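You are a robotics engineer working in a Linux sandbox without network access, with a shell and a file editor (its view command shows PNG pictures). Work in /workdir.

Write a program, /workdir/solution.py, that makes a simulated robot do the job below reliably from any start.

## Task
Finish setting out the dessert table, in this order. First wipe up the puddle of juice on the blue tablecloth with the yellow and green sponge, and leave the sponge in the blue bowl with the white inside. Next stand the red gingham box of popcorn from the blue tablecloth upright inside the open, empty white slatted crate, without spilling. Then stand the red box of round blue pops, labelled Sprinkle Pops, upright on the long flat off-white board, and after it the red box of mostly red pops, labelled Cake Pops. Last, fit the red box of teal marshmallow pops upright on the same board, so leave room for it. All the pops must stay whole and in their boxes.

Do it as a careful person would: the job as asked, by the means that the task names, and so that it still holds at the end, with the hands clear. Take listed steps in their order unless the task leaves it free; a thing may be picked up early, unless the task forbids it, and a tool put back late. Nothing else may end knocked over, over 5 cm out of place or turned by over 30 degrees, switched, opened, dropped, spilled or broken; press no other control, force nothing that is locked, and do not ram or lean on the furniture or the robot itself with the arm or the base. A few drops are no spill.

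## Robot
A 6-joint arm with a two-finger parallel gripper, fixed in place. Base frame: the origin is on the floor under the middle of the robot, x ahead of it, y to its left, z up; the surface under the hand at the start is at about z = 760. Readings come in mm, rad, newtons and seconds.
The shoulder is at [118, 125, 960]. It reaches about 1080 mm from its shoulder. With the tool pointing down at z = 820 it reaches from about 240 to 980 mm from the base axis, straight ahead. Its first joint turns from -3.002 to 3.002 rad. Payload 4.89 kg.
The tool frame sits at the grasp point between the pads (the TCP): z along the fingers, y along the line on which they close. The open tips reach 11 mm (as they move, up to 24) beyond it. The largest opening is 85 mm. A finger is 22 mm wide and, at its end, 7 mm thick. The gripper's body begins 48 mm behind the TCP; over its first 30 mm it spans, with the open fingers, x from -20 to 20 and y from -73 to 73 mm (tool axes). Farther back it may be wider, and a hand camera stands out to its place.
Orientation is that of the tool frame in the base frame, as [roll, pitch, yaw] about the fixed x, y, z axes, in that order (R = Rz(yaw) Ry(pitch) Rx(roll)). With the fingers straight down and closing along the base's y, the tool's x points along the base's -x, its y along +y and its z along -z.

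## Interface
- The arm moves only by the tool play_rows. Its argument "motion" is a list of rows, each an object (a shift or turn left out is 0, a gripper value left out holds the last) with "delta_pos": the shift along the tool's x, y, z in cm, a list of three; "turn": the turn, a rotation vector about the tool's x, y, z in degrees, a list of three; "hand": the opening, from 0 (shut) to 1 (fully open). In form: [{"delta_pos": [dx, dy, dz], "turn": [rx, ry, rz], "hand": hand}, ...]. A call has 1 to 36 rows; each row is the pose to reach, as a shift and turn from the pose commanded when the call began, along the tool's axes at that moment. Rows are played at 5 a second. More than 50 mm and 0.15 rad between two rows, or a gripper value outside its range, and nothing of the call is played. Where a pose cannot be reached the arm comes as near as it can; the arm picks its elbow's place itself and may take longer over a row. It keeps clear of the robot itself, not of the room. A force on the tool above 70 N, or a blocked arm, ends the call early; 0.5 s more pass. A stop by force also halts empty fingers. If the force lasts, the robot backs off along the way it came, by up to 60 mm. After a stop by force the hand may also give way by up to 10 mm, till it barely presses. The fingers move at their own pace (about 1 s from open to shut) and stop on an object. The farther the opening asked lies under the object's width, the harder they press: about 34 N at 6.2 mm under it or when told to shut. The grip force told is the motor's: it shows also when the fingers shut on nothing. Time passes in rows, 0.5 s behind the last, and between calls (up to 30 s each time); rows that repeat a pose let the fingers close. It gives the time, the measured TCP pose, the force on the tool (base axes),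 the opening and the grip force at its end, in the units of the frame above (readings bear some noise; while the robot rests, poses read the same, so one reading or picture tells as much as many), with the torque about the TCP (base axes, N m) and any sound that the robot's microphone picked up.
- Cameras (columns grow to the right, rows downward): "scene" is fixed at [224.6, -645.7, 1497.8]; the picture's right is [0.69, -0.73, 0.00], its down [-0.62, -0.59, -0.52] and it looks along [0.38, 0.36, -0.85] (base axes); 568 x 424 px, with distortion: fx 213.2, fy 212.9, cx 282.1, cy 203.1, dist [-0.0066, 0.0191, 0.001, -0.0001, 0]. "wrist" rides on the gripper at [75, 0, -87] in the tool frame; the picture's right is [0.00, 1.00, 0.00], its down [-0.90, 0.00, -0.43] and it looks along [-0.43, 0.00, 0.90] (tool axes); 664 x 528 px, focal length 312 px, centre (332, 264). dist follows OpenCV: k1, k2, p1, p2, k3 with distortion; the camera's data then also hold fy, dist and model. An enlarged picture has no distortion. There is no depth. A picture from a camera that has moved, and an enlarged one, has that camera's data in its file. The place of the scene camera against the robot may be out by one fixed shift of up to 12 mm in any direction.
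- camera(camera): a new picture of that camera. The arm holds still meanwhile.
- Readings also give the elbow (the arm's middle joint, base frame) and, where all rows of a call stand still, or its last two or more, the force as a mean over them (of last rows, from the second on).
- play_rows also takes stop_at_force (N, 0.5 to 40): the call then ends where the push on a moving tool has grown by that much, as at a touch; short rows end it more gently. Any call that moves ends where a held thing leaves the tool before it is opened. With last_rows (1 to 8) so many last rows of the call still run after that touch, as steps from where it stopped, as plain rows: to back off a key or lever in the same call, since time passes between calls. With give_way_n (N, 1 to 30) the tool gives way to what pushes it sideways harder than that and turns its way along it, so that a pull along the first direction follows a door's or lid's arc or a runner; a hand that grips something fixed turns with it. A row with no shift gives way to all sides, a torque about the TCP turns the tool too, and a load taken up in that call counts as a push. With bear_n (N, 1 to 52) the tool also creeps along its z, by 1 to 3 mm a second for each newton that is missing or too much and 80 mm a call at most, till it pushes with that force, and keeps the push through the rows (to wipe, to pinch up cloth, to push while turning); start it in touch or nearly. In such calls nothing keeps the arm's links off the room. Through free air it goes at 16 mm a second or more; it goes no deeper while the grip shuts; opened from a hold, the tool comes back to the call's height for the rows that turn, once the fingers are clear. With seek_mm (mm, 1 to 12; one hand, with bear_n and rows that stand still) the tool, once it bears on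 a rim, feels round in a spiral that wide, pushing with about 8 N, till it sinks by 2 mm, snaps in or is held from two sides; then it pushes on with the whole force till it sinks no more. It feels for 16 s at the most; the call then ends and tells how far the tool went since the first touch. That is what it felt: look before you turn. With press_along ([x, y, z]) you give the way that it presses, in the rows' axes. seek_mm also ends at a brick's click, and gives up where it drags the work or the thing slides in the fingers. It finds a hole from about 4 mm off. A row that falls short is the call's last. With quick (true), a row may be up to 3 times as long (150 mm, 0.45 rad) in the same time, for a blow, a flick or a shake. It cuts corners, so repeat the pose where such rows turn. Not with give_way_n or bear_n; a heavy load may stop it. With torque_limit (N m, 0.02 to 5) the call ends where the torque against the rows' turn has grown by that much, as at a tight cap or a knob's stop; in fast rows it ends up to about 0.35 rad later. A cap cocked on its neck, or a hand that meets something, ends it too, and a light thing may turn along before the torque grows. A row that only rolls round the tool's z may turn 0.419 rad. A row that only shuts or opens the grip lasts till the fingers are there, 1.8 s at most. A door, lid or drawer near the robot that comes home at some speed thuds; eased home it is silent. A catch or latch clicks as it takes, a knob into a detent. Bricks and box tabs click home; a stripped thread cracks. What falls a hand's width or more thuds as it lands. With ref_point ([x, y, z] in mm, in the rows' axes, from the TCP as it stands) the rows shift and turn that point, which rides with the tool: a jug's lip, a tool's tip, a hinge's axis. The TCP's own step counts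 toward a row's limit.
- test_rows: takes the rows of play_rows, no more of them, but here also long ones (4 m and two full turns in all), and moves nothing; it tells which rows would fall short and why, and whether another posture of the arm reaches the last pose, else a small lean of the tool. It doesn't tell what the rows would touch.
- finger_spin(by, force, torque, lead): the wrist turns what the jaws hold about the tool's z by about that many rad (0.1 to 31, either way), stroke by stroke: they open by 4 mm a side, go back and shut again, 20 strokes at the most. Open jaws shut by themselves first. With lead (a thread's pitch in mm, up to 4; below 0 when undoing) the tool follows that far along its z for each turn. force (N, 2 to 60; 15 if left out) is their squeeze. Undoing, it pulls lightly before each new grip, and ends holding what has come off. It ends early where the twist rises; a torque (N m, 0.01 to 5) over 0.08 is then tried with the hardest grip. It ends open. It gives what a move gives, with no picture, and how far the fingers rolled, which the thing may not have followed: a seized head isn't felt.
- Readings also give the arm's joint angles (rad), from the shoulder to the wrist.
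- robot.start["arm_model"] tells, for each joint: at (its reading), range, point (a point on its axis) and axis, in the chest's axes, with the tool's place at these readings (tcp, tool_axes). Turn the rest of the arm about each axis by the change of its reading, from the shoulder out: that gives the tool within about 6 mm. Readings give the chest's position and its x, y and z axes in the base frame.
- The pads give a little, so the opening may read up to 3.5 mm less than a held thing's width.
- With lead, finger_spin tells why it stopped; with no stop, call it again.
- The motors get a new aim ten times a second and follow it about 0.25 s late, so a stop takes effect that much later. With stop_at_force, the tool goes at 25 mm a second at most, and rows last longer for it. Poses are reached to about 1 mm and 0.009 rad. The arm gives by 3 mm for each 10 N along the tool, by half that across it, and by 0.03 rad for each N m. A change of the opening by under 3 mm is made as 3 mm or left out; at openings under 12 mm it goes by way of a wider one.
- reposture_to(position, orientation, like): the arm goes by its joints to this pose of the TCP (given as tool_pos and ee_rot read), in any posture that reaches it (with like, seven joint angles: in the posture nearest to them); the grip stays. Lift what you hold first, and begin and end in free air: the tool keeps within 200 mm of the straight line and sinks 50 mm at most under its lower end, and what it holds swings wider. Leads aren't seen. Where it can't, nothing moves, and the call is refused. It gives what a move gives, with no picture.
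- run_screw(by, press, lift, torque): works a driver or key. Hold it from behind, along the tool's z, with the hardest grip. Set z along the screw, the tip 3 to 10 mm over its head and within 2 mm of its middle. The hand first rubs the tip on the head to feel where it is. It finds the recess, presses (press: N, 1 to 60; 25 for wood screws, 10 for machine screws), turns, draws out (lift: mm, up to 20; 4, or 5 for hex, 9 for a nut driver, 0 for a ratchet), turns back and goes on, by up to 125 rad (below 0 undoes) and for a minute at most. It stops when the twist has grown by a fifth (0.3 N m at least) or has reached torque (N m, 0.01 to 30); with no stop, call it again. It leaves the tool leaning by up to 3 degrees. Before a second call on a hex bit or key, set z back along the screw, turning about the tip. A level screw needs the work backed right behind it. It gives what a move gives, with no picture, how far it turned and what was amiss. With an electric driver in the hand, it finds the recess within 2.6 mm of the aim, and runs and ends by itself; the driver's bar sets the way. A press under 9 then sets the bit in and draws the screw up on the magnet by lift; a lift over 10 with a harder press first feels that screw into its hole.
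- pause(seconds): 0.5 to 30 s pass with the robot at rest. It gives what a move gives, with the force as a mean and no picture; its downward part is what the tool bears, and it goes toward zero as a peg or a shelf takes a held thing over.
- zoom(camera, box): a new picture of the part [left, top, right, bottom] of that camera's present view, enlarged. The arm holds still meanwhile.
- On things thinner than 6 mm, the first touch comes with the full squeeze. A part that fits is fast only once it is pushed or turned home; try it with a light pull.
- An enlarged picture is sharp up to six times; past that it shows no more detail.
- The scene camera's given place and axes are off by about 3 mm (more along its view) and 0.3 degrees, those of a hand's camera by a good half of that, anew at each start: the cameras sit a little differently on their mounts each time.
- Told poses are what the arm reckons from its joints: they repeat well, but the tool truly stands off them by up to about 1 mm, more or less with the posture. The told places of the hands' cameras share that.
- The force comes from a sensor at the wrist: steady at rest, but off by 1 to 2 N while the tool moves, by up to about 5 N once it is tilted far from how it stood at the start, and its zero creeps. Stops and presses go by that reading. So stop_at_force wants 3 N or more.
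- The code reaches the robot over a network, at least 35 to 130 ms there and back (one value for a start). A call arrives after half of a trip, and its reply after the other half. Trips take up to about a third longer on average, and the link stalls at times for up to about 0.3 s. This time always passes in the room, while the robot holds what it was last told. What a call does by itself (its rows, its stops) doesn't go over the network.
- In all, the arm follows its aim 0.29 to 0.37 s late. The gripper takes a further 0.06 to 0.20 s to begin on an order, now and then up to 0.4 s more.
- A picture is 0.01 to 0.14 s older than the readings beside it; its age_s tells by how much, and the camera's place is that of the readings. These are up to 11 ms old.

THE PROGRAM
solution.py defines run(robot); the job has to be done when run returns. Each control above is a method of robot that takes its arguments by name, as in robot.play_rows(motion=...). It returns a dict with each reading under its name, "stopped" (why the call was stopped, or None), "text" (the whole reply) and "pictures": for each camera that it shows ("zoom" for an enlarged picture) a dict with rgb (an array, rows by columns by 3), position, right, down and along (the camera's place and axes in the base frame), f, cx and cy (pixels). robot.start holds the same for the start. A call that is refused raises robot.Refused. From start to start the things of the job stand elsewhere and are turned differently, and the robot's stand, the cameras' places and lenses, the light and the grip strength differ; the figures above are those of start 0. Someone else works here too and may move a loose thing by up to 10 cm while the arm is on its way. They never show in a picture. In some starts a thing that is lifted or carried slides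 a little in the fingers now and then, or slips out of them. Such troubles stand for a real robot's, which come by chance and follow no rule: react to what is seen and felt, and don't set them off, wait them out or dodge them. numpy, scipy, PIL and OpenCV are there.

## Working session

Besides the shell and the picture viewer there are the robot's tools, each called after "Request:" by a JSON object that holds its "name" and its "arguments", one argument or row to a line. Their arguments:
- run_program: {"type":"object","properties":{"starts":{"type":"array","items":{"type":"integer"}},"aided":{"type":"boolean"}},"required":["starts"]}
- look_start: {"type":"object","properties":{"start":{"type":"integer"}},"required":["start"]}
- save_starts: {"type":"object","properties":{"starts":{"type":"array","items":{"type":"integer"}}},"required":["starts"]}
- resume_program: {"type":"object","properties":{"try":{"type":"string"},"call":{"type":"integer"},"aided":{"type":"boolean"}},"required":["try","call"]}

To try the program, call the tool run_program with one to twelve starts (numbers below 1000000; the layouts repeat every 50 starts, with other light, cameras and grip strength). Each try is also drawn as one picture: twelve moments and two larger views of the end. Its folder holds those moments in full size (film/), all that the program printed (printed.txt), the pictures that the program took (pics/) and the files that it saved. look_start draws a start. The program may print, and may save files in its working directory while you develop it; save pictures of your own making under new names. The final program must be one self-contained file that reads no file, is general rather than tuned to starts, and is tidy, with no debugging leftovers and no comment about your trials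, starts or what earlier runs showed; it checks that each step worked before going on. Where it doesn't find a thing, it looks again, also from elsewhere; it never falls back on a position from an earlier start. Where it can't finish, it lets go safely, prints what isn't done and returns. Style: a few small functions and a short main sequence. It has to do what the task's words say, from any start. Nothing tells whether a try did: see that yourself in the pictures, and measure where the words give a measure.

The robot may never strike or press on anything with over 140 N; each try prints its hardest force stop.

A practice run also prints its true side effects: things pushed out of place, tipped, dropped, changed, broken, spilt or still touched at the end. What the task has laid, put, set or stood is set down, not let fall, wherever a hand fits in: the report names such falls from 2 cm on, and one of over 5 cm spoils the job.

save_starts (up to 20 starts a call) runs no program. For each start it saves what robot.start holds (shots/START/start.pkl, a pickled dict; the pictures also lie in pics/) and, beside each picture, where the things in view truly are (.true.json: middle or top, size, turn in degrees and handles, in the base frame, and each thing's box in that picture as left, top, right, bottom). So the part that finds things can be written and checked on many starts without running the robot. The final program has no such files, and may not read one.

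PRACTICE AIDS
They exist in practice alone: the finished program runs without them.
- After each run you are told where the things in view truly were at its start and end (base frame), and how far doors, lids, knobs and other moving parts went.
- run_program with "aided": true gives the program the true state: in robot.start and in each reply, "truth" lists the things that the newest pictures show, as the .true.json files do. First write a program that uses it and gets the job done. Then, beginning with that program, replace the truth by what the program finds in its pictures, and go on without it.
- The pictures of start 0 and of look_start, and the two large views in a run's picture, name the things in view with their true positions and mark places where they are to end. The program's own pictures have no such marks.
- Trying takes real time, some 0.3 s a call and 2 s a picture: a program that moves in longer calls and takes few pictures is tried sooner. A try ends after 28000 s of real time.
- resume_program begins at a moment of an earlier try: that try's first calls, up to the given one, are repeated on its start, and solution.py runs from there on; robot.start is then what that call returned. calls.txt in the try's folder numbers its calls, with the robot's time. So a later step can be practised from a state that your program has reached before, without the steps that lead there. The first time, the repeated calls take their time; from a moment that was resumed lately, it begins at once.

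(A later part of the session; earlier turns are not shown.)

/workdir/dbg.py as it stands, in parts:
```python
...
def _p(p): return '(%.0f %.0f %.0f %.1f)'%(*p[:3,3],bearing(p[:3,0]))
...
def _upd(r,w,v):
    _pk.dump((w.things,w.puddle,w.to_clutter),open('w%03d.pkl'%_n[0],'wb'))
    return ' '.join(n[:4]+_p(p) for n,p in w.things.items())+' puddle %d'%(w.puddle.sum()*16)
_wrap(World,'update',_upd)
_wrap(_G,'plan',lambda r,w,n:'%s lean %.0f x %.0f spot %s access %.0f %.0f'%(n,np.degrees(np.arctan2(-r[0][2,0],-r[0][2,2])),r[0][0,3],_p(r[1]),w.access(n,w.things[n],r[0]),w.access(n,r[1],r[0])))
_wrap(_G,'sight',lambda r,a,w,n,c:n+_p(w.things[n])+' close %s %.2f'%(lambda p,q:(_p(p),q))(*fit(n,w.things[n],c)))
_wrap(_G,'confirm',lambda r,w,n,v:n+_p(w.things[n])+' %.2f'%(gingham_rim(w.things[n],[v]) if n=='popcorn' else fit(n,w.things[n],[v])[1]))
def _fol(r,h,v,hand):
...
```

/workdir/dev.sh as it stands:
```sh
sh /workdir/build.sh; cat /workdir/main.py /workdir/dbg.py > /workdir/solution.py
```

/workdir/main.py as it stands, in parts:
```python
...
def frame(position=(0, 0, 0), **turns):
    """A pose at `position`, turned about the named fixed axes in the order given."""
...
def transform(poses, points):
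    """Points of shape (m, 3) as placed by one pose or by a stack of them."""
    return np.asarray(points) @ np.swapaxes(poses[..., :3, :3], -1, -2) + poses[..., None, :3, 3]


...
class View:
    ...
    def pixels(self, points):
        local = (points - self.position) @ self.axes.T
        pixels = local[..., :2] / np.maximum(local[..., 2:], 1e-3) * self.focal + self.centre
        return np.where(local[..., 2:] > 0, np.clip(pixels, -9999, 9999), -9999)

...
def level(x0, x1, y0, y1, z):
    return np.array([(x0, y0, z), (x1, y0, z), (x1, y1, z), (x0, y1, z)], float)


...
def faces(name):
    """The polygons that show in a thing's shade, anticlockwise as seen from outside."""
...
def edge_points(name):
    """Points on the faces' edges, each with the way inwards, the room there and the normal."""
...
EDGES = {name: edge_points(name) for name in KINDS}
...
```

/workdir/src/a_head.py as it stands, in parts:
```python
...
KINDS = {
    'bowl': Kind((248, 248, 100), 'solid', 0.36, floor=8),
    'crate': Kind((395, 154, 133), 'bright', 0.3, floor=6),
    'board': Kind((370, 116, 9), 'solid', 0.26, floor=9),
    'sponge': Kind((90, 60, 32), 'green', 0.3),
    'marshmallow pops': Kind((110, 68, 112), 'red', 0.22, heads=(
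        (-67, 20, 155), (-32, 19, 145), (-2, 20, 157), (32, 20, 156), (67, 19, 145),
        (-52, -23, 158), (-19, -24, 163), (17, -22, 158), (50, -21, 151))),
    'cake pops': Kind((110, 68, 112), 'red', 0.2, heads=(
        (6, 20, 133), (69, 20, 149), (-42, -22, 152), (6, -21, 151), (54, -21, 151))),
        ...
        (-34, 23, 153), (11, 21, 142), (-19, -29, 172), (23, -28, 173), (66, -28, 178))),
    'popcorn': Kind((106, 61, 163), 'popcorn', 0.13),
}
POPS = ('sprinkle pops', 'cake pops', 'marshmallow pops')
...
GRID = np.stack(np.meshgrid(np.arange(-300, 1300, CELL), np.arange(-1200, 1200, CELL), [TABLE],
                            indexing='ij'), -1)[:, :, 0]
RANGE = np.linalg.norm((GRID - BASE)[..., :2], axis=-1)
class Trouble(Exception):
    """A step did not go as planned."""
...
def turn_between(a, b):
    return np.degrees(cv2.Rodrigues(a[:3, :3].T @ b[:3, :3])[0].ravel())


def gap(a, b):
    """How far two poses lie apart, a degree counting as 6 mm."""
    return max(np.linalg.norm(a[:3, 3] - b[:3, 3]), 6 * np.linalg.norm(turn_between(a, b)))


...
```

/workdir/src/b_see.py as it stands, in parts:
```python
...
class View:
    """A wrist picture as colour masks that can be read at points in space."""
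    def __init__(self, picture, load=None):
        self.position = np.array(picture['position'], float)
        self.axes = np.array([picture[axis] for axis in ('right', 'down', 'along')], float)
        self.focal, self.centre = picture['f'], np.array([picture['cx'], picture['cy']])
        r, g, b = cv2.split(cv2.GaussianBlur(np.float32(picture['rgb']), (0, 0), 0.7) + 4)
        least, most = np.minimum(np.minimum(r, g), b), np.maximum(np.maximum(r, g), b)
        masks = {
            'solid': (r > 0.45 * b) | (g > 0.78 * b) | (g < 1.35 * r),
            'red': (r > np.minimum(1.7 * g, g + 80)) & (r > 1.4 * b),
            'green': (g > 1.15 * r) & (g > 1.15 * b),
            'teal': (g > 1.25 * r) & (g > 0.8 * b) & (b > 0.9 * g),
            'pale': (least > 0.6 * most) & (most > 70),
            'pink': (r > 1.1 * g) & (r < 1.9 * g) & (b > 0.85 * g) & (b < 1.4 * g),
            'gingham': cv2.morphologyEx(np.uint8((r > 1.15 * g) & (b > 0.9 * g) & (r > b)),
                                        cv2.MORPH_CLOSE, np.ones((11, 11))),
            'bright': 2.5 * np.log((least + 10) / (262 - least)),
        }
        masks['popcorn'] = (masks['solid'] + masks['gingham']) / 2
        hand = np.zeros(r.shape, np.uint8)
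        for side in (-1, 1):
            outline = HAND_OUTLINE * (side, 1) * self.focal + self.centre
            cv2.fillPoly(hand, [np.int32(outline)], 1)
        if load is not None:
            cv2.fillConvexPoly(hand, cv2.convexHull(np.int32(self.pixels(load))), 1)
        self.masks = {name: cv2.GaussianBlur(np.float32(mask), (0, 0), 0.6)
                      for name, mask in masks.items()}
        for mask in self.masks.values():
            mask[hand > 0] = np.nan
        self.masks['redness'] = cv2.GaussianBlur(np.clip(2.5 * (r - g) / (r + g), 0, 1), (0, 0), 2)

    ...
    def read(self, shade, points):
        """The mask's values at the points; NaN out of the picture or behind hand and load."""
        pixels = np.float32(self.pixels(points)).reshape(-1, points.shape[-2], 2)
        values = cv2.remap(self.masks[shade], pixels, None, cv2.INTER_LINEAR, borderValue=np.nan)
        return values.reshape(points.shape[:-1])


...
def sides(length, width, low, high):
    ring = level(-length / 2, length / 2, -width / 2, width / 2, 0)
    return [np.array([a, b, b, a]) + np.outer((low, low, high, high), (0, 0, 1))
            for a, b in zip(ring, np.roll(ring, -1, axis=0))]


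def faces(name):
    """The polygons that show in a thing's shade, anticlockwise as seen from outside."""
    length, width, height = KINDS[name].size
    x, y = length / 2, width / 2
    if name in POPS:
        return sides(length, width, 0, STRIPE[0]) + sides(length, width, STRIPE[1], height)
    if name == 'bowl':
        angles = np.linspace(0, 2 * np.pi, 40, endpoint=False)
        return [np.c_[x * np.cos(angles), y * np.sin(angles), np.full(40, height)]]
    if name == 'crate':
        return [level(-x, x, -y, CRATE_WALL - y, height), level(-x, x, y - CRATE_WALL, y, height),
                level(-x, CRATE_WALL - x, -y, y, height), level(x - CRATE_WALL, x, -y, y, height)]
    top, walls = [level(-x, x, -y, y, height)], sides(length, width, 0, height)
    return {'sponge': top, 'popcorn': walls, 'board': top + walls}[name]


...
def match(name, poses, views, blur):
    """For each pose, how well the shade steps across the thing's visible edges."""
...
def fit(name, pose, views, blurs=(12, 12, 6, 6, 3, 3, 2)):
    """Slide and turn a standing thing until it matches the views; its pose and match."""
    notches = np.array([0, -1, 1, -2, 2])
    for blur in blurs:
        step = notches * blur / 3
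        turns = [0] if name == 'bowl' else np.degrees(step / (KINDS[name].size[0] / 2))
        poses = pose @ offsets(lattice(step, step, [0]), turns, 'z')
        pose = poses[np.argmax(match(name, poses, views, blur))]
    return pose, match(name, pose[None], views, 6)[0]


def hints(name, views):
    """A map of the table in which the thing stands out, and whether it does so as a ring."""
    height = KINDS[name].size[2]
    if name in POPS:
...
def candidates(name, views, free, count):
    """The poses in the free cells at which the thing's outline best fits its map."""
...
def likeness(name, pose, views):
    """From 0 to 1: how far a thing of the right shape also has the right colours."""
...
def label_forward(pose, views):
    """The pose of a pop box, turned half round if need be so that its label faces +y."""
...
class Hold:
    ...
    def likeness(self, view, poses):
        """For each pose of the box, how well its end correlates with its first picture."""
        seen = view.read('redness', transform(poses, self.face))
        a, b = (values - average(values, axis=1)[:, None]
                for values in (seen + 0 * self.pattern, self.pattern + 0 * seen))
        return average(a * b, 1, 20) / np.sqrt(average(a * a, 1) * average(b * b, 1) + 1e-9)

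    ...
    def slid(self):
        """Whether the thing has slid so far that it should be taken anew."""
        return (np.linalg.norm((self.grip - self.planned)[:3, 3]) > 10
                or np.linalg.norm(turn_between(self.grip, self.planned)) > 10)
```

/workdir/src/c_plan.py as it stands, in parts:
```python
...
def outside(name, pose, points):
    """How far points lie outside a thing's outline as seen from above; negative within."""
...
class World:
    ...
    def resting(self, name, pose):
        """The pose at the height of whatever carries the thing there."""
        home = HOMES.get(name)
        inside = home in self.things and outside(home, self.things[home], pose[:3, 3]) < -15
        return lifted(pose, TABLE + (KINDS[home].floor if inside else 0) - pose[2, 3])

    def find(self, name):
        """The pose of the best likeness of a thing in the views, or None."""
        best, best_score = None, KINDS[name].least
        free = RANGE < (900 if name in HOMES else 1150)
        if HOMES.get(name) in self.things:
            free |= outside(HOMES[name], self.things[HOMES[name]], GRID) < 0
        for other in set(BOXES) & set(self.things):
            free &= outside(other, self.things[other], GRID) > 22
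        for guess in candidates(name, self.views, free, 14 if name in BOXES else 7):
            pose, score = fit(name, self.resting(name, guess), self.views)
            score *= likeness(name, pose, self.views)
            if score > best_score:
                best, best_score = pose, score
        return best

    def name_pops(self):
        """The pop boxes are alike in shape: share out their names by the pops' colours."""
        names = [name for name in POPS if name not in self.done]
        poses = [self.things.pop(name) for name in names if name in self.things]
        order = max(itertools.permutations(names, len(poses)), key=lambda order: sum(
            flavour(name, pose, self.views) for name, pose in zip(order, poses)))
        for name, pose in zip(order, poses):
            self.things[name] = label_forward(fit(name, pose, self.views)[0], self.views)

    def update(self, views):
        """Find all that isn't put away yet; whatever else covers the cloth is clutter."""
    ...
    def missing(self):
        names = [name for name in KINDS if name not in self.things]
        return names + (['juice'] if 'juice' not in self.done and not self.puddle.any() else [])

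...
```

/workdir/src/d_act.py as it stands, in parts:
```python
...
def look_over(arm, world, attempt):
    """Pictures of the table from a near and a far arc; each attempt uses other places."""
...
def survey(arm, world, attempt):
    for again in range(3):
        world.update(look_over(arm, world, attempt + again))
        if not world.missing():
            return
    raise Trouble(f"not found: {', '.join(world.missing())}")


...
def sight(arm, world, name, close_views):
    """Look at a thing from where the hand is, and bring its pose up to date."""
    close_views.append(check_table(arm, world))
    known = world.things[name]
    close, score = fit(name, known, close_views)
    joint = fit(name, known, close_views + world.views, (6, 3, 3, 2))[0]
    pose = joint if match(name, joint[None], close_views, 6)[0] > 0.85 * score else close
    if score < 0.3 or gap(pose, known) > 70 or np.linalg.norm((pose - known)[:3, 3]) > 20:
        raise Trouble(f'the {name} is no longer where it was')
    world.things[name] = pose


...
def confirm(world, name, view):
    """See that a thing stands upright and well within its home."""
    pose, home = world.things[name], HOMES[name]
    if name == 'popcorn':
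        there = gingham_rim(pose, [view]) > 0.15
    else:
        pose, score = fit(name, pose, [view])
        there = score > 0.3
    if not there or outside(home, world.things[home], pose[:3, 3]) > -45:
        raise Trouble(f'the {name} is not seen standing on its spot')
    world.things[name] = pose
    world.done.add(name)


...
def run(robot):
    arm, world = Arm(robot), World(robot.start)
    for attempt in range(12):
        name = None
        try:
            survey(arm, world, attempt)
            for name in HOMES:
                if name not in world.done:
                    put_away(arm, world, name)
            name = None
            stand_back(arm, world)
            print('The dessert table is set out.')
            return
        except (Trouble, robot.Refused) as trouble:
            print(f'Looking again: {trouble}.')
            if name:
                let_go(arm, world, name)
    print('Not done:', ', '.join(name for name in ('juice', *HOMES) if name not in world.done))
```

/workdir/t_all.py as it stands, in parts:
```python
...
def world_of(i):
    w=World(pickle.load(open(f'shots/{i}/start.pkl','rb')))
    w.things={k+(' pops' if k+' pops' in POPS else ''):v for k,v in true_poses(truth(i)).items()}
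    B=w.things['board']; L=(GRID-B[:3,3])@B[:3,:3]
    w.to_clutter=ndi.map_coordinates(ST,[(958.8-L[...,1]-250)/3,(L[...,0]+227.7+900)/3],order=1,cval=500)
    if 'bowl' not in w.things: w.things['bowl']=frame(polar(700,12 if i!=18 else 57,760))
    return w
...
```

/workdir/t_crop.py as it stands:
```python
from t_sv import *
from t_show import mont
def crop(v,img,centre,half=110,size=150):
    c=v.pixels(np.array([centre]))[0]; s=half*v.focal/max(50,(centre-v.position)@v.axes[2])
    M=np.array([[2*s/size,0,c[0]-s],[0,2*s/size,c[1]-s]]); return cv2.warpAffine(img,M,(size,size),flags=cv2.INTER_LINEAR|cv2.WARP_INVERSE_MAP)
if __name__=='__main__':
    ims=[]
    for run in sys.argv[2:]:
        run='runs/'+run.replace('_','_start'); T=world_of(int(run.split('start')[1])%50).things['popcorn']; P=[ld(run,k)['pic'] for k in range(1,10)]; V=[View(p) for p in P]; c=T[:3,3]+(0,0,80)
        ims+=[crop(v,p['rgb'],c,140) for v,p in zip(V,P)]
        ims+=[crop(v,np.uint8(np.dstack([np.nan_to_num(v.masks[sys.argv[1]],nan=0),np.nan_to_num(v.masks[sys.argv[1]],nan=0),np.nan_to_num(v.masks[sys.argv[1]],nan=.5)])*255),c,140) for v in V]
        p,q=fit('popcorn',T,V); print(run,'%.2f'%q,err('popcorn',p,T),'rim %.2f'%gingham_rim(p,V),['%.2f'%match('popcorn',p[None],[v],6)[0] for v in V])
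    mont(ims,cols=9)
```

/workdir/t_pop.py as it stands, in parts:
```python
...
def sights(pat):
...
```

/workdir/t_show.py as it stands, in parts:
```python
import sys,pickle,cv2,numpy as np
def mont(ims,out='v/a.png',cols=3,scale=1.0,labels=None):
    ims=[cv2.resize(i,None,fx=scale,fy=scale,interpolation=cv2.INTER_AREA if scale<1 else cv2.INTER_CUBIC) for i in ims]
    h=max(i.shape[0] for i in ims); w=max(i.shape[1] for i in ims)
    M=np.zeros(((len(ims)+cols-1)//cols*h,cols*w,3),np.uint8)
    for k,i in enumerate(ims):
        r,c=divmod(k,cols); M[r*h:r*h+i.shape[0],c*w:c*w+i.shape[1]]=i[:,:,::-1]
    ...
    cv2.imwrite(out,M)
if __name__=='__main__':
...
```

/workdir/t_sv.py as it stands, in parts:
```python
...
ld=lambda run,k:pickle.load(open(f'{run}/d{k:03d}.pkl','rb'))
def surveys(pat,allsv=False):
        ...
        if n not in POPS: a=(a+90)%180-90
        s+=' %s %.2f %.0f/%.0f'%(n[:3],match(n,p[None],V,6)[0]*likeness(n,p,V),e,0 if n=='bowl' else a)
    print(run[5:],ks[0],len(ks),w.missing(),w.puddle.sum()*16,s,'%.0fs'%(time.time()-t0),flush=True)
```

```bash
cd /workdir; python - <<'EOF'
def sub(path,old,new):
    s=open(path).read(); assert old in s,(path,old); open(path,'w').write(s.replace(old,new))
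A,B,C,D=['src/'+f for f in ('a_head.py','b_see.py','c_plan.py','d_act.py')]
sub(A,"'solid', 0.36, floor=8","'solid', 0.5, floor=8")
sub(A,"'bright', 0.3,","'bright', 0.33,")
sub(A,"'solid', 0.26,","'solid', 0.2,")
sub(A,"'green', 0.3)","'green', 0.35)")
sub(A,"'red', 0.22,","'red', 0.24,")
sub(A,"'red', 0.2,","'red', 0.24,")
sub(A,"'popcorn', 0.13)","'popcorn', 0.09)")
sub(B,'''    """Slide and turn a standing thing until it matches the views; its pose and match."""''','''    """Slide and turn a standing thing until it matches the views."""''')
sub(B,'''    return pose, match(name, pose[None], views, 6)[0]
''','''    return pose


def quality(name, pose, views, blur=12):
    return match(name, pose[None], views, blur)[0]
''')
sub(C,'''            pose, score = fit(name, self.resting(name, guess), self.views)
            score *= likeness(name, pose, self.views)
''','''            pose = fit(name, self.resting(name, guess), self.views)
            score = quality(name, pose, self.views) * likeness(name, pose, self.views)
''')
sub(C,"label_forward(fit(name, pose, self.views)[0], self.views)","label_forward(fit(name, pose, self.views), self.views)")
sub(D,'''    close, score = fit(name, known, close_views)
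    joint = fit(name, known, close_views + world.views, (6, 3, 3, 2))[0]
    pose = joint if match(name, joint[None], close_views, 6)[0] > 0.85 * score else close
    if score < 0.3 or gap(pose, known) > 70 or np.linalg.norm((pose - known)[:3, 3]) > 20:
        raise Trouble(f'the {name} is no longer where it was')
''','''    close = fit(name, known, close_views)
    pose = fit(name, known, close_views + world.views, (6, 3, 3, 2))
    if quality(name, pose, close_views, 6) < 0.85 * quality(name, close, close_views, 6):
        pose = close
    if quality(name, pose, close_views) < 0.35 or gap(pose, known) > 70 or shift(pose, known) > 20:
        raise Trouble(f'the {name} is no longer where it was')
''')
sub(D,'''        pose, score = fit(name, pose, [view])
        there = score > 0.3
''','''        pose = fit(name, pose, [view])
        there = quality(name, pose, [view]) > 0.35
''')
sub(D,'''    for again in range(3):
        world.update(look_over(arm, world, attempt + again))
        if not world.missing():
            return
    raise Trouble(f"not found: {', '.join(world.missing())}")
''','''    world.update(look_over(arm, world, attempt))
    if world.missing():
        raise Trouble(f"not found: {', '.join(world.missing())}")
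''')
sub(D,"for attempt in range(12):","for attempt in range(15):")
sub(A,'''def gap(a, b):
    """How far two poses lie apart, a degree counting as 6 mm."""
    return max(np.linalg.norm(a[:3, 3] - b[:3, 3]), 6 * np.linalg.norm(turn_between(a, b)))
''','''def shift(a, b):
    return np.linalg.norm(a[:3, 3] - b[:3, 3])


def gap(a, b):
    """How far two poses lie apart, a degree counting as 6 mm."""
    return max(shift(a, b), 6 * np.linalg.norm(turn_between(a, b)))
''')
sub(B,'''        return (np.linalg.norm((self.grip - self.planned)[:3, 3]) > 10
                or np.linalg.norm(turn_between(self.grip, self.planned)) > 10)
''','''        return shift(self.grip, self.planned) > 10 or gap(self.grip, self.planned) > 60
''')
sub('dbg.py',"' close %s %.2f'%(lambda p,q:(_p(p),q))(*fit(n,w.things[n],c))","' q %.2f'%quality(n,w.things[n],c)")
sub('dbg.py',"fit(n,w.things[n],[v])[1]","quality(n,w.things[n],[v])")
sub('dbg.py',"n[:4]+_p(p) for n,p","n[:4]+_p(p)+'%.2f'%(quality(n,p,v)*likeness(n,p,v)) for n,p")
sub('t_sv.py',"match(n,p[None],V,6)[0]","quality(n,p,V)")
EOF
sh dev.sh; cat > t_pf.py <<'EOF'
from t_sv import *
for run,ks in surveys(sys.argv[1],False):
    if not glob.glob(run+'/d009.pkl'): continue
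    T=world_of(int(run.split('start')[1])%50).things; V=[View(ld(run,k)['pic']) for k in ks]; n='cake pops'
    free=(RANGE<900)|(outside('board',T['board'],GRID)<0)
    for m in POPS: free&=outside(m,T[m],GRID)>22
    R=[(round(quality(n,p,V),2),round(min(shift(p,T[m]) for m in POPS)),round(shift(p,T['popcorn']))) for c in candidates(n,V,free,14) for p in [fit(n,c,V)]]
    print(run[5:],[round(float(quality(m,fit(m,T[m],V),V)),2) for m in POPS],[tuple(map(float,r)) for r in sorted(R)[-2:]])
EOF
python t_pf.py 'runs/013_start*' > o1.txt & python t_pf.py 'runs/020_start*'; wait; cat o1.txt;  python t_sv.py 'runs/020_start356'
```

```text
020_start104 [0.56, 0.57, 0.62] [(0.19, 66.0, 177.0), (0.21, 74.0, 512.0)]
020_start311 [0.63, 0.6, 0.64] [(0.19, 75.0, 470.0), (0.21, 78.0, 478.0)]
020_start322 [0.61, 0.56, 0.61] [(0.18, 61.0, 329.0), (0.21, 74.0, 650.0)]
020_start333 [0.51, 0.55, 0.55] [(0.18, 88.0, 716.0), (0.19, 79.0, 562.0)]
020_start344 [0.53, 0.5, 0.55] [(0.16, 72.0, 509.0), (0.17, 63.0, 175.0)]
020_start356 [0.5, 0.4, 0.37] [(0.19, 83.0, 374.0), (0.21, 71.0, 377.0)]
013_start103 [0.67, 0.63, 0.62] [(0.18, 74.0, 477.0), (0.18, 75.0, 603.0)]
013_start105 [0.59, 0.6, 0.57] [(0.16, 88.0, 596.0), (0.19, 71.0, 611.0)]
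013_start106 [0.54, 0.54, 0.52] [(0.15, 64.0, 167.0), (0.18, 84.0, 373.0)]
013_start128 [0.6, 0.61, 0.62] [(0.18, 76.0, 702.0), (0.19, 78.0, 565.0)]
013_start14 [0.55, 0.57, 0.56] [(0.19, 61.0, 648.0), (0.19, 79.0, 791.0)]
013_start159 [0.57, 0.6, 0.55] [(0.18, 65.0, 497.0), (0.18, 73.0, 638.0)]
013_start49 [0.6, 0.62, 0.58] [(0.2, 62.0, 731.0), (0.2, 73.0, 592.0)]
013_start68 [0.68, 0.65, 0.6] [(0.16, 72.0, 654.0), (0.17, 83.0, 644.0)]
020_start356 1 9 [] 8048  bow 0.82 7/0 cra 0.69 4/1 boa 0.33 7/-0 spo 0.89 5/1 pop 0.25 2/12 mar 0.37 5/-2 cak 0.46 1/2 spr 0.50 6/0 20s
020_start356 10 9 [] 8064  bow 0.72 7/0 cra 0.60 6/1 boa 0.31 2/-1 spo 0.70 5/-0 pop 0.29 1/6 mar 0.30 5/-5 spr 0.55 4/0 cak 0.54 5/-1 19s
020_start356 19 9 [] 8176  bow 0.76 7/0 cra 0.61 3/1 boa 0.33 2/1 spo 0.78 4/-0 pop 0.28 0/14 mar 0.32 6/-3 spr 0.52 6/-1 cak 0.50 6/1 19s
```

```bash
cd /workdir; cat > t_o.py <<'EOF'
from t_crop import *
import main
n='popcorn'; run='runs/020_start356'; T=world_of(6).things[n]; P=[ld(run,k)['pic'] for k in (1,2,3,4,9)]; V=[View(p) for p in P]
W=[View(ld(run,k)['pic']) for k in range(1,10)]
p=fit(n,T@frame(z=10),W); print(err(n,p,T))
def draw(v,img,pose,col):
    for f in faces(n): cv2.polylines(img,[np.int32(v.pixels(transform(pose,f))*4+1.5)],True,col,1,cv2.LINE_AA)
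ims=[]
for src in (0,1):
  for v,pic in zip(V,P):
    img=pic['rgb'] if src==0 else np.uint8(np.dstack([np.nan_to_num(v.masks['popcorn'])]*3)*200)
    img=cv2.resize(img,None,fx=4,fy=4,interpolation=cv2.INTER_CUBIC); draw(v,img,T,(0,255,0)); draw(v,img,p,(255,0,255))
    c=np.int32(v.pixels(T[None,:3,3]+(0,0,90))[0]*4); img=np.pad(img,((330,330),(330,330),(0,0))); ims.append(img[c[1]:c[1]+660,c[0]:c[0]+660])
mont(ims,cols=5,scale=.45)
for a in range(-16,17,4): print(a,['%.2f'%quality(n,T@frame(z=a),W,b) for b in (3,6,12)])
EOF
python t_o.py
```

```text
[2.2, -0.6, 12.2]
-16 ['0.04', '0.08', '0.18']
-12 ['0.05', '0.10', '0.22']
-8 ['0.07', '0.13', '0.25']
-4 ['0.06', '0.13', '0.26']
0 ['0.07', '0.14', '0.26']
4 ['0.08', '0.15', '0.26']
8 ['0.09', '0.16', '0.25']
12 ['0.09', '0.16', '0.27']
16 ['0.08', '0.16', '0.27']
```

View /workdir/v/a.png

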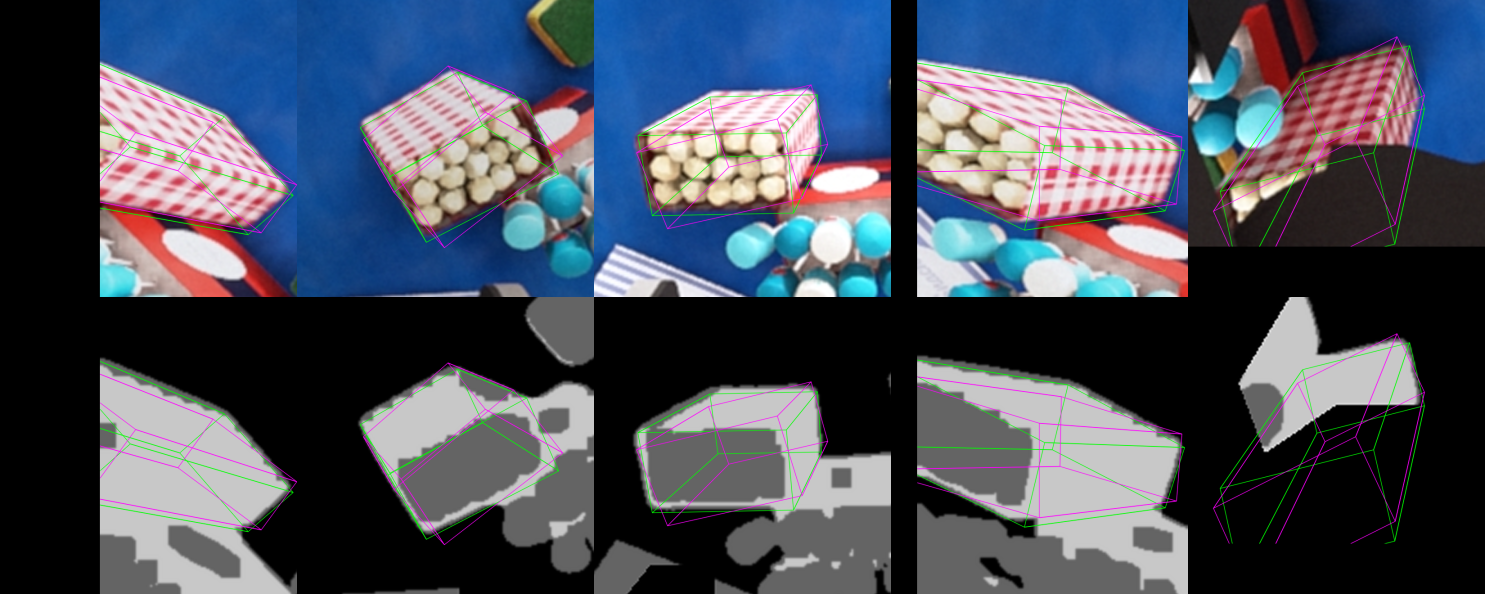

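```bash
cd /workdir; cat > t_pv.py <<'EOF'
from t_sv import *
from t_pop import sights
import main
n='popcorn'; side=main.EDGES[n]; f0=main.faces
main.faces=lambda name:[level(-53,53,-30.5,30.5,163)]+f0(name); full=main.edge_points(n); main.faces=f0
def mk(pic):
    v=View(pic); nan=v.masks['solid']*0
    r,g,b=cv2.split(cv2.GaussianBlur(np.float32(pic['rgb']),(0,0),0.7)+4)
    soft=np.clip((r/b-0.3)/0.7,0,1); G=v.masks['gingham']
    g2=np.float32(cv2.morphologyEx(np.uint8((r>np.minimum(1.15*g,g+15))&(b>0.92*g)&(r>0.95*b)),cv2.MORPH_CLOSE,np.ones((11,11))))
    cream=np.clip(((g-b)/(g+b)*2-0.02)/0.08,0,1)*(g>0.75*r)
    v.alt={'A':v.masks['popcorn'],'B':(soft+G)/2,'C':(soft+cv2.GaussianBlur(g2,(0,0),.6))/2+nan,'D':soft+nan,'E':soft*(1-0.5*cv2.GaussianBlur(np.float32(cream),(0,0),1.5))+nan}
    v.masks={}; return v
res={}
def ev(tag,V,T):
    for a in 'ABCDE':
        for v in V: v.masks['popcorn']=v.alt[a]
        for en,E in (('s',side),('f',full)):
            main.EDGES[n]=E
            for g in (frame((5,-4,0),z=7),frame((-4,5,0),z=-7)):
                p=fit(n,T@g,V); res.setdefault((tag,a+en),[]).append([*err(n,p,T),quality(n,p,V)])
if sys.argv[1]=='s':
  for run,ks in surveys('runs/0[12]*_start*',True):
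    if not glob.glob(run+'/d009.pkl') or run[5:8] in('010','011','012','014','018') or (ks[0]>1 and run[-3:] not in('356',)): continue
    ev('survey',[mk(ld(run,k)['pic']) for k in ks],world_of(int(run.split('start')[1])%50).things[n])
else:
  for run,m,sv,ks in sights('runs/0[12][5680]_start*'):
    if m!=n or not ks or run[5:8]=='010': continue
    T=world_of(int(run.split('start')[1])%50).things[n]; C=[mk(ld(run,k)['pic']) for k in ks]; V=[mk(ld(run,k)['pic']) for k in sv]
    ev('close1',C[:1],T); ev('close',C,T); ev('joint',C+V,T)
for k,R in sorted(res.items()):
    R=np.array(R); print(*k,len(R),'rms',np.sqrt((R[:,:3]**2).mean(0)),'max',abs(R[:,:3]).max(0),'q %.2f'%R[:,3].min())
EOF
python t_pv.py s > o1.txt 2>&1 & python t_pv.py c; wait; cat o1.txt
```

```text
close Af 28 rms [3.2 4.2 4.4] max [ 7.  11.4 13.2] q 0.38
close As 28 rms [2.4 2.4 2.5] max [5.  4.6 6.3] q 0.56
close Bf 28 rms [3.3 4.2 4.4] max [ 6.1 10.9 12.5] q 0.37
close Bs 28 rms [3.2 3.6 4.2] max [6.1 8.4 7.7] q 0.55
close Cf 28 rms [3.2 4.2 4.5] max [ 6.  10.8 12.5] q 0.38
close Cs 28 rms [3.1 3.3 3.8] max [5.9 6.9 7.4] q 0.61
close Df 28 rms [2.5 2.4 1.6] max [5.3 5.7 5.6] q 0.28
close Ds 28 rms [2.4 2.5 3.6] max [4.2 6.  7.7] q 0.46
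close Ef 28 rms [2.6 1.8 0.8] max [5.3 3.7 2.7] q 0.37
close Es 28 rms [2.4 2.6 3.6] max [4.2 6.  7.7] q 0.61
close1 Af 28 rms [1.5 2.7 2.2] max [3.6 4.8 5.6] q 0.34
close1 As 28 rms [1.2 2.  1.6] max [2.3 3.9 4.5] q 0.55
close1 Bf 28 rms [2.  2.7 2.2] max [5.1 4.4 5.6] q 0.34
close1 Bs 28 rms [1.5 2.2 2.4] max [3.4 5.4 6.7] q 0.55
close1 Cf 28 rms [1.4 2.7 2.3] max [3.6 4.4 5.6] q 0.34
close1 Cs 28 rms [1.3 2.7 2.4] max [2.7 5.5 6.7] q 0.57
close1 Df 28 rms [1.3 2.1 1.2] max [2.5 3.8 4.1] q 0.26
close1 Ds 28 rms [1.2 1.6 1.1] max [1.8 2.9 2.7] q 0.40
close1 Ef 28 rms [1.4 1.9 0.7] max [2.4 3.4 2. ] q 0.34
close1 Es 28 rms [1.2 1.8 1.2] max [2.3 3.2 2.7] q 0.55
joint Af 28 rms [1.4 1.8 1.8] max [4.4 3.2 3.8] q 0.31
joint As 28 rms [1.3 1.8 2.2] max [3.2 4.8 6.3] q 0.38
joint Bf 28 rms [1.9 1.8 1.7] max [5.9 3.2 3.8] q 0.33
joint Bs 28 rms [2.1 1.9 2.5] max [5.8 4.2 4.5] q 0.40
joint Cf 28 rms [1.7 1.8 2. ] max [2.9 3.5 4.5] q 0.34
joint Cs 28 rms [1.9 2.6 3. ] max [4.7 7.  6.3] q 0.43
joint Df 28 rms [1.4 1.2 1.8] max [2.8 3.  4.9] q 0.36
joint Ds 28 rms [1.6 2.3 2.3] max [4.4 4.9 6.3] q 0.38
joint Ef 28 rms [1.3 1.2 1.6] max [2.8 3.1 4.8] q 0.38
joint Es 28 rms [1.4 2.2 2.4] max [3.3 4.8 6.3] q 0.42
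survey Af 46 rms [1.6 1.7 4. ] max [ 4.4  4.6 17.1] q 0.20
survey As 46 rms [1.5 2.2 4.4] max [ 3.2  6.3 17.8] q 0.27
survey Bf 46 rms [2.1 2.2 2.9] max [ 6.9  5.9 12.5] q 0.21
survey Bs 46 rms [2.  2.1 3.5] max [ 5.1  5.4 13.9] q 0.28
survey Cf 46 rms [1.8 1.9 1.5] max [4.1 4.9 3.5] q 0.25
survey Cs 46 rms [1.9 2.3 2.9] max [4.9 5.5 8.1] q 0.31
survey Df 46 rms [1.6 2.  1.7] max [3.1 5.1 4.9] q 0.28
survey Ds 46 rms [1.6 3.  3. ] max [4.1 6.3 7.7] q 0.30
survey Ef 46 rms [1.6 2.  1.7] max [3.6 5.1 4.8] q 0.28
survey Es 46 rms [1.6 2.7 2.8] max [3.9 6.3 7.7] q 0.32
```

```bash
cd /workdir; cat > ed.py <<'EOF'
def sub(path,old,new):
    s=open(path).read(); assert old in s,(path,old); open(path,'w').write(s.replace(old,new))
A,B,C,D=['src/'+f for f in ('a_head.py','b_see.py','c_plan.py','d_act.py')]
EOF
python - <<'EOF'
from ed import *
sub(B,'''        masks['popcorn'] = (masks['solid'] + masks['gingham']) / 2
''','''        cream = np.clip(25 * (g - b) / (g + b) - 0.25, 0, 1) * (g > 0.75 * r)
        masks['popcorn'] = (np.clip((r / b - 0.3) / 0.7, 0, 1)
                            * (1 - cv2.GaussianBlur(cream, (0, 0), 1.5) / 2))
''')
sub(B,'''    top, walls = [level(-x, x, -y, y, height)], sides(length, width, 0, height)
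    return {'sponge': top, 'popcorn': walls, 'board': top + walls}[name]
''','''    top = [level(-x, x, -y, y, height)]
    return top if name == 'sponge' else top + sides(length, width, 0, height)
''')
sub(D,"quality(name, pose, close_views) < 0.35","quality(name, pose, close_views) < 0.25")
EOF
sh dev.sh; python t_sv.py 'runs/020_start[3]*' > o1.txt & python t_sv.py 'runs/0[12][06]_start10[46]' 2>&1 | grep -v ^010; python t_sv.py runs/013_start14; wait; cat o1.txt
```

```text
016_start104 1 9 [] 7936  bow 0.71 2/0 cra 0.53 4/1 boa 0.46 5/0 spo 0.90 1/1 pop 0.59 2/0 spr 0.57 2/0 cak 0.58 1/1 mar 0.63 2/1 21s
016_start104 10 9 [] 7760  bow 0.68 4/0 cra 0.51 4/1 boa 0.47 5/-0 spo 0.89 1/0 pop 0.65 3/0 spr 0.50 1/1 cak 0.58 2/-1 mar 0.60 3/-0 22s
016_start104 19 8 [] 7872  bow 0.72 2/0 cra 0.52 4/1 boa 0.47 3/0 spo 0.88 1/0 pop 0.64 3/0 cak 0.55 1/-1 mar 0.60 2/-0 spr 0.60 2/1 18s
016_start106 1 9 [] 8080  bow 0.79 6/0 cra 0.81 3/1 boa 0.45 2/-0 spo 0.87 5/1 pop 0.28 3/3 cak 0.46 3/-4 mar 0.52 3/0 spr 0.59 5/-1 21s
020_start104 1 9 [] 7920  bow 0.71 2/0 cra 0.52 5/1 boa 0.46 4/-0 spo 0.89 1/0 pop 0.61 2/0 spr 0.56 1/1 cak 0.56 2/2 mar 0.61 2/0 20s
020_start104 10 9 [] 7776  bow 0.72 3/0 cra 0.49 5/1 boa 0.46 1/0 spo 0.88 2/-1 pop 0.65 2/-1 mar 0.58 2/0 spr 0.55 1/1 cak 0.60 1/-1 21s
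013_start14 1 9 [] 8016  bow 0.69 1/0 cra 0.84 3/1 boa 0.54 3/0 spo 0.86 3/-0 pop 0.30 3/-0 cak 0.57 2/0 mar 0.57 3/-0 spr 0.55 2/-2 21s
020_start311 1 9 [] 8096  bow 0.70 2/0 cra 0.78 4/1 boa 0.57 2/0 spo 0.87 1/-2 pop 0.49 0/-2 spr 0.61 2/1 cak 0.58 2/-1 mar 0.64 2/-0 21s
020_start322 1 9 [] 8064  bow 0.81 4/0 cra 0.77 3/1 boa 0.45 2/0 spo 0.87 1/-0 pop 0.49 2/-3 cak 0.56 1/0 mar 0.62 1/0 spr 0.61 1/0 21s
020_start333 1 9 [] 7936  bow 0.78 5/0 cra 0.77 1/1 boa 0.41 5/-0 spo 0.84 6/-2 pop 0.49 5/5 spr 0.51 2/-2 cak 0.55 2/-0 mar 0.55 2/-1 21s
020_start333 10 9 [] 7888  bow 0.80 5/0 cra 0.68 1/1 boa 0.39 4/-0 spo 0.82 5/-0 pop 0.53 2/4 mar 0.51 2/-1 cak 0.53 4/1 spr 0.64 2/0 20s
020_start333 19 9 [] 7920  bow 0.76 6/0 cra 0.72 1/1 boa 0.41 5/-0 spo 0.85 5/-1 pop 0.53 3/-3 mar 0.51 3/-0 spr 0.56 2/-2 cak 0.59 3/2 20s
020_start344 1 9 [] 8240  bow 0.55 170/0 cra 0.73 3/1 boa 0.43 1/0 spo 0.87 1/-2 pop 0.34 2/2 cak 0.47 4/-0 spr 0.54 2/2 mar 0.55 2/-2 21s
020_start356 1 9 [] 8048  bow 0.82 7/0 cra 0.69 4/1 boa 0.33 7/-0 spo 0.89 5/1 pop 0.31 4/0 mar 0.37 5/-2 cak 0.46 1/2 spr 0.50 6/0 20s
020_start356 10 9 [] 8064  bow 0.72 7/0 cra 0.60 6/1 boa 0.31 2/-1 spo 0.70 5/-0 pop 0.31 5/3 mar 0.30 5/-5 spr 0.55 4/0 cak 0.54 5/-1 21s
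020_start356 19 9 [] 8176  bow 0.76 7/0 cra 0.61 3/1 boa 0.33 2/1 spo 0.78 4/-0 pop 0.28 4/0 mar 0.32 6/-3 spr 0.52 6/-1 cak 0.50 6/1 20s
```

```bash
cd /workdir; cat > lg.py <<'EOF'
import sys,glob,re
for run in sorted(glob.glob(sys.argv[1])):
    L=open(run+'/log.txt').read().split('\n'); s=run[5:]; last=None; k=0
    for l in L:
        if l.startswith('  look'): k=int(l.split()[1])
        m=re.match(r'plan (.*?) lean (\S+) x (\S+)',l)
        if m: s+='\n   %s L%s x%s'%(m[1][:4],m[2],m[3]); last=(0,0,0)
        if l.startswith('update'): s+='\n   U'+' '.join(a+b for a,b in re.findall(r'(\w{3})\w?\(.*?\)(\S+)',l))
        m=re.match(r'follow (\d) x(\S+) z(\S+) tilt (\S+) like (\S+)',l)
        if m:
            v=tuple(map(float,m.groups()[1:4]))
            if m[1]=='0' or max(abs(a-b) for a,b in zip(v,last))>3: s+=' [%d:%s%.0f,%.0f,%.0f]'%(k,'' if m[1]=='1' else 'LOST ',*v); last=v
        if l.startswith('sight'): s+=' q'+l.split()[-1][1:]
        if l.startswith('confirm'): s+=' ok'+l.split()[-1][1:]
        if l.startswith('TROUBLE'): s+=' !!%d %s'%(k,l[11:70])
        if l.startswith('juice') and last: s+=' j'+l.split()[1]
    print(s)
EOF
python lg.py 'runs/020_start3[1-4]*'
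```

```text
020_start311
   U
   spon L0 x0 q.56 q.66 q.69 j0 ok.51
   popc L25 x-5 q.63 q.69 q.70 [35:LOST -1,0,-0] ok.31
   spri L45 x-32 q.69 q.80 q.85 [41:-2,-16,8] !!41 carry the sprinkle pops slid in the fingers j0
   U
   spri L45 x-32 q.67 q.80 q.83 [59:-0,-2,5] ok.72
   cake L55 x-34 q.71 q.82 q.84 ok.70
   mars L75 x-34 q.70 q.82 q.85 ok.74
020_start322
   U
   spon L0 x0 q.61 q.69 q.76 j0 ok.60
   popc L45 x-31 q.58 q.64 [32:LOST -0,-1,3] ok.34
   spri L45 x-32 q.68 q.80 q.84 ok.72
   cake L55 x-34 q.70 q.81 q.85 ok.68
   mars L75 x-34 q.73 q.82 q.86 ok.66
020_start333
   U
   U
   U
   U
   U
   U
   spon L0 x0 q.62 q.72 q.79 j0 ok.59
   popc L25 x-5 q.60 q.66 q.69 [76:-0,-4,-1] [79:LOST 1,-6,-0] ok.71
   spri L45 x-32 q.66 q.77 q.82 [90:3,-2,4] ok.71
   cake L55 x-34 q.70 q.80 q.85 [101:0,-0,4] ok.70
   mars L75 x-34 q.68 q.82 q.86 [109:0,-2,4] [114:1,-0,0] ok.69
020_start344
   U
   spon L0 x0 q.53 q.63 q.68 j0 ok.56
   popc L25 x5 q.58 q.59 q.56 [32:LOST -0,-0,-0] ok.21
   spri L45 x-32 q.70 q.80 q.84 ok.72
   cake L50 x-34 q.69 q.80 q.84 ok.70
   mars L75 x-34 q.64 q.73 q.78 [60:1,-10,13] !!60 carry the marshmallow pops slid in the fingers j0
   U
   mars L75 x-34 q.69 q.80 ok.72
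```

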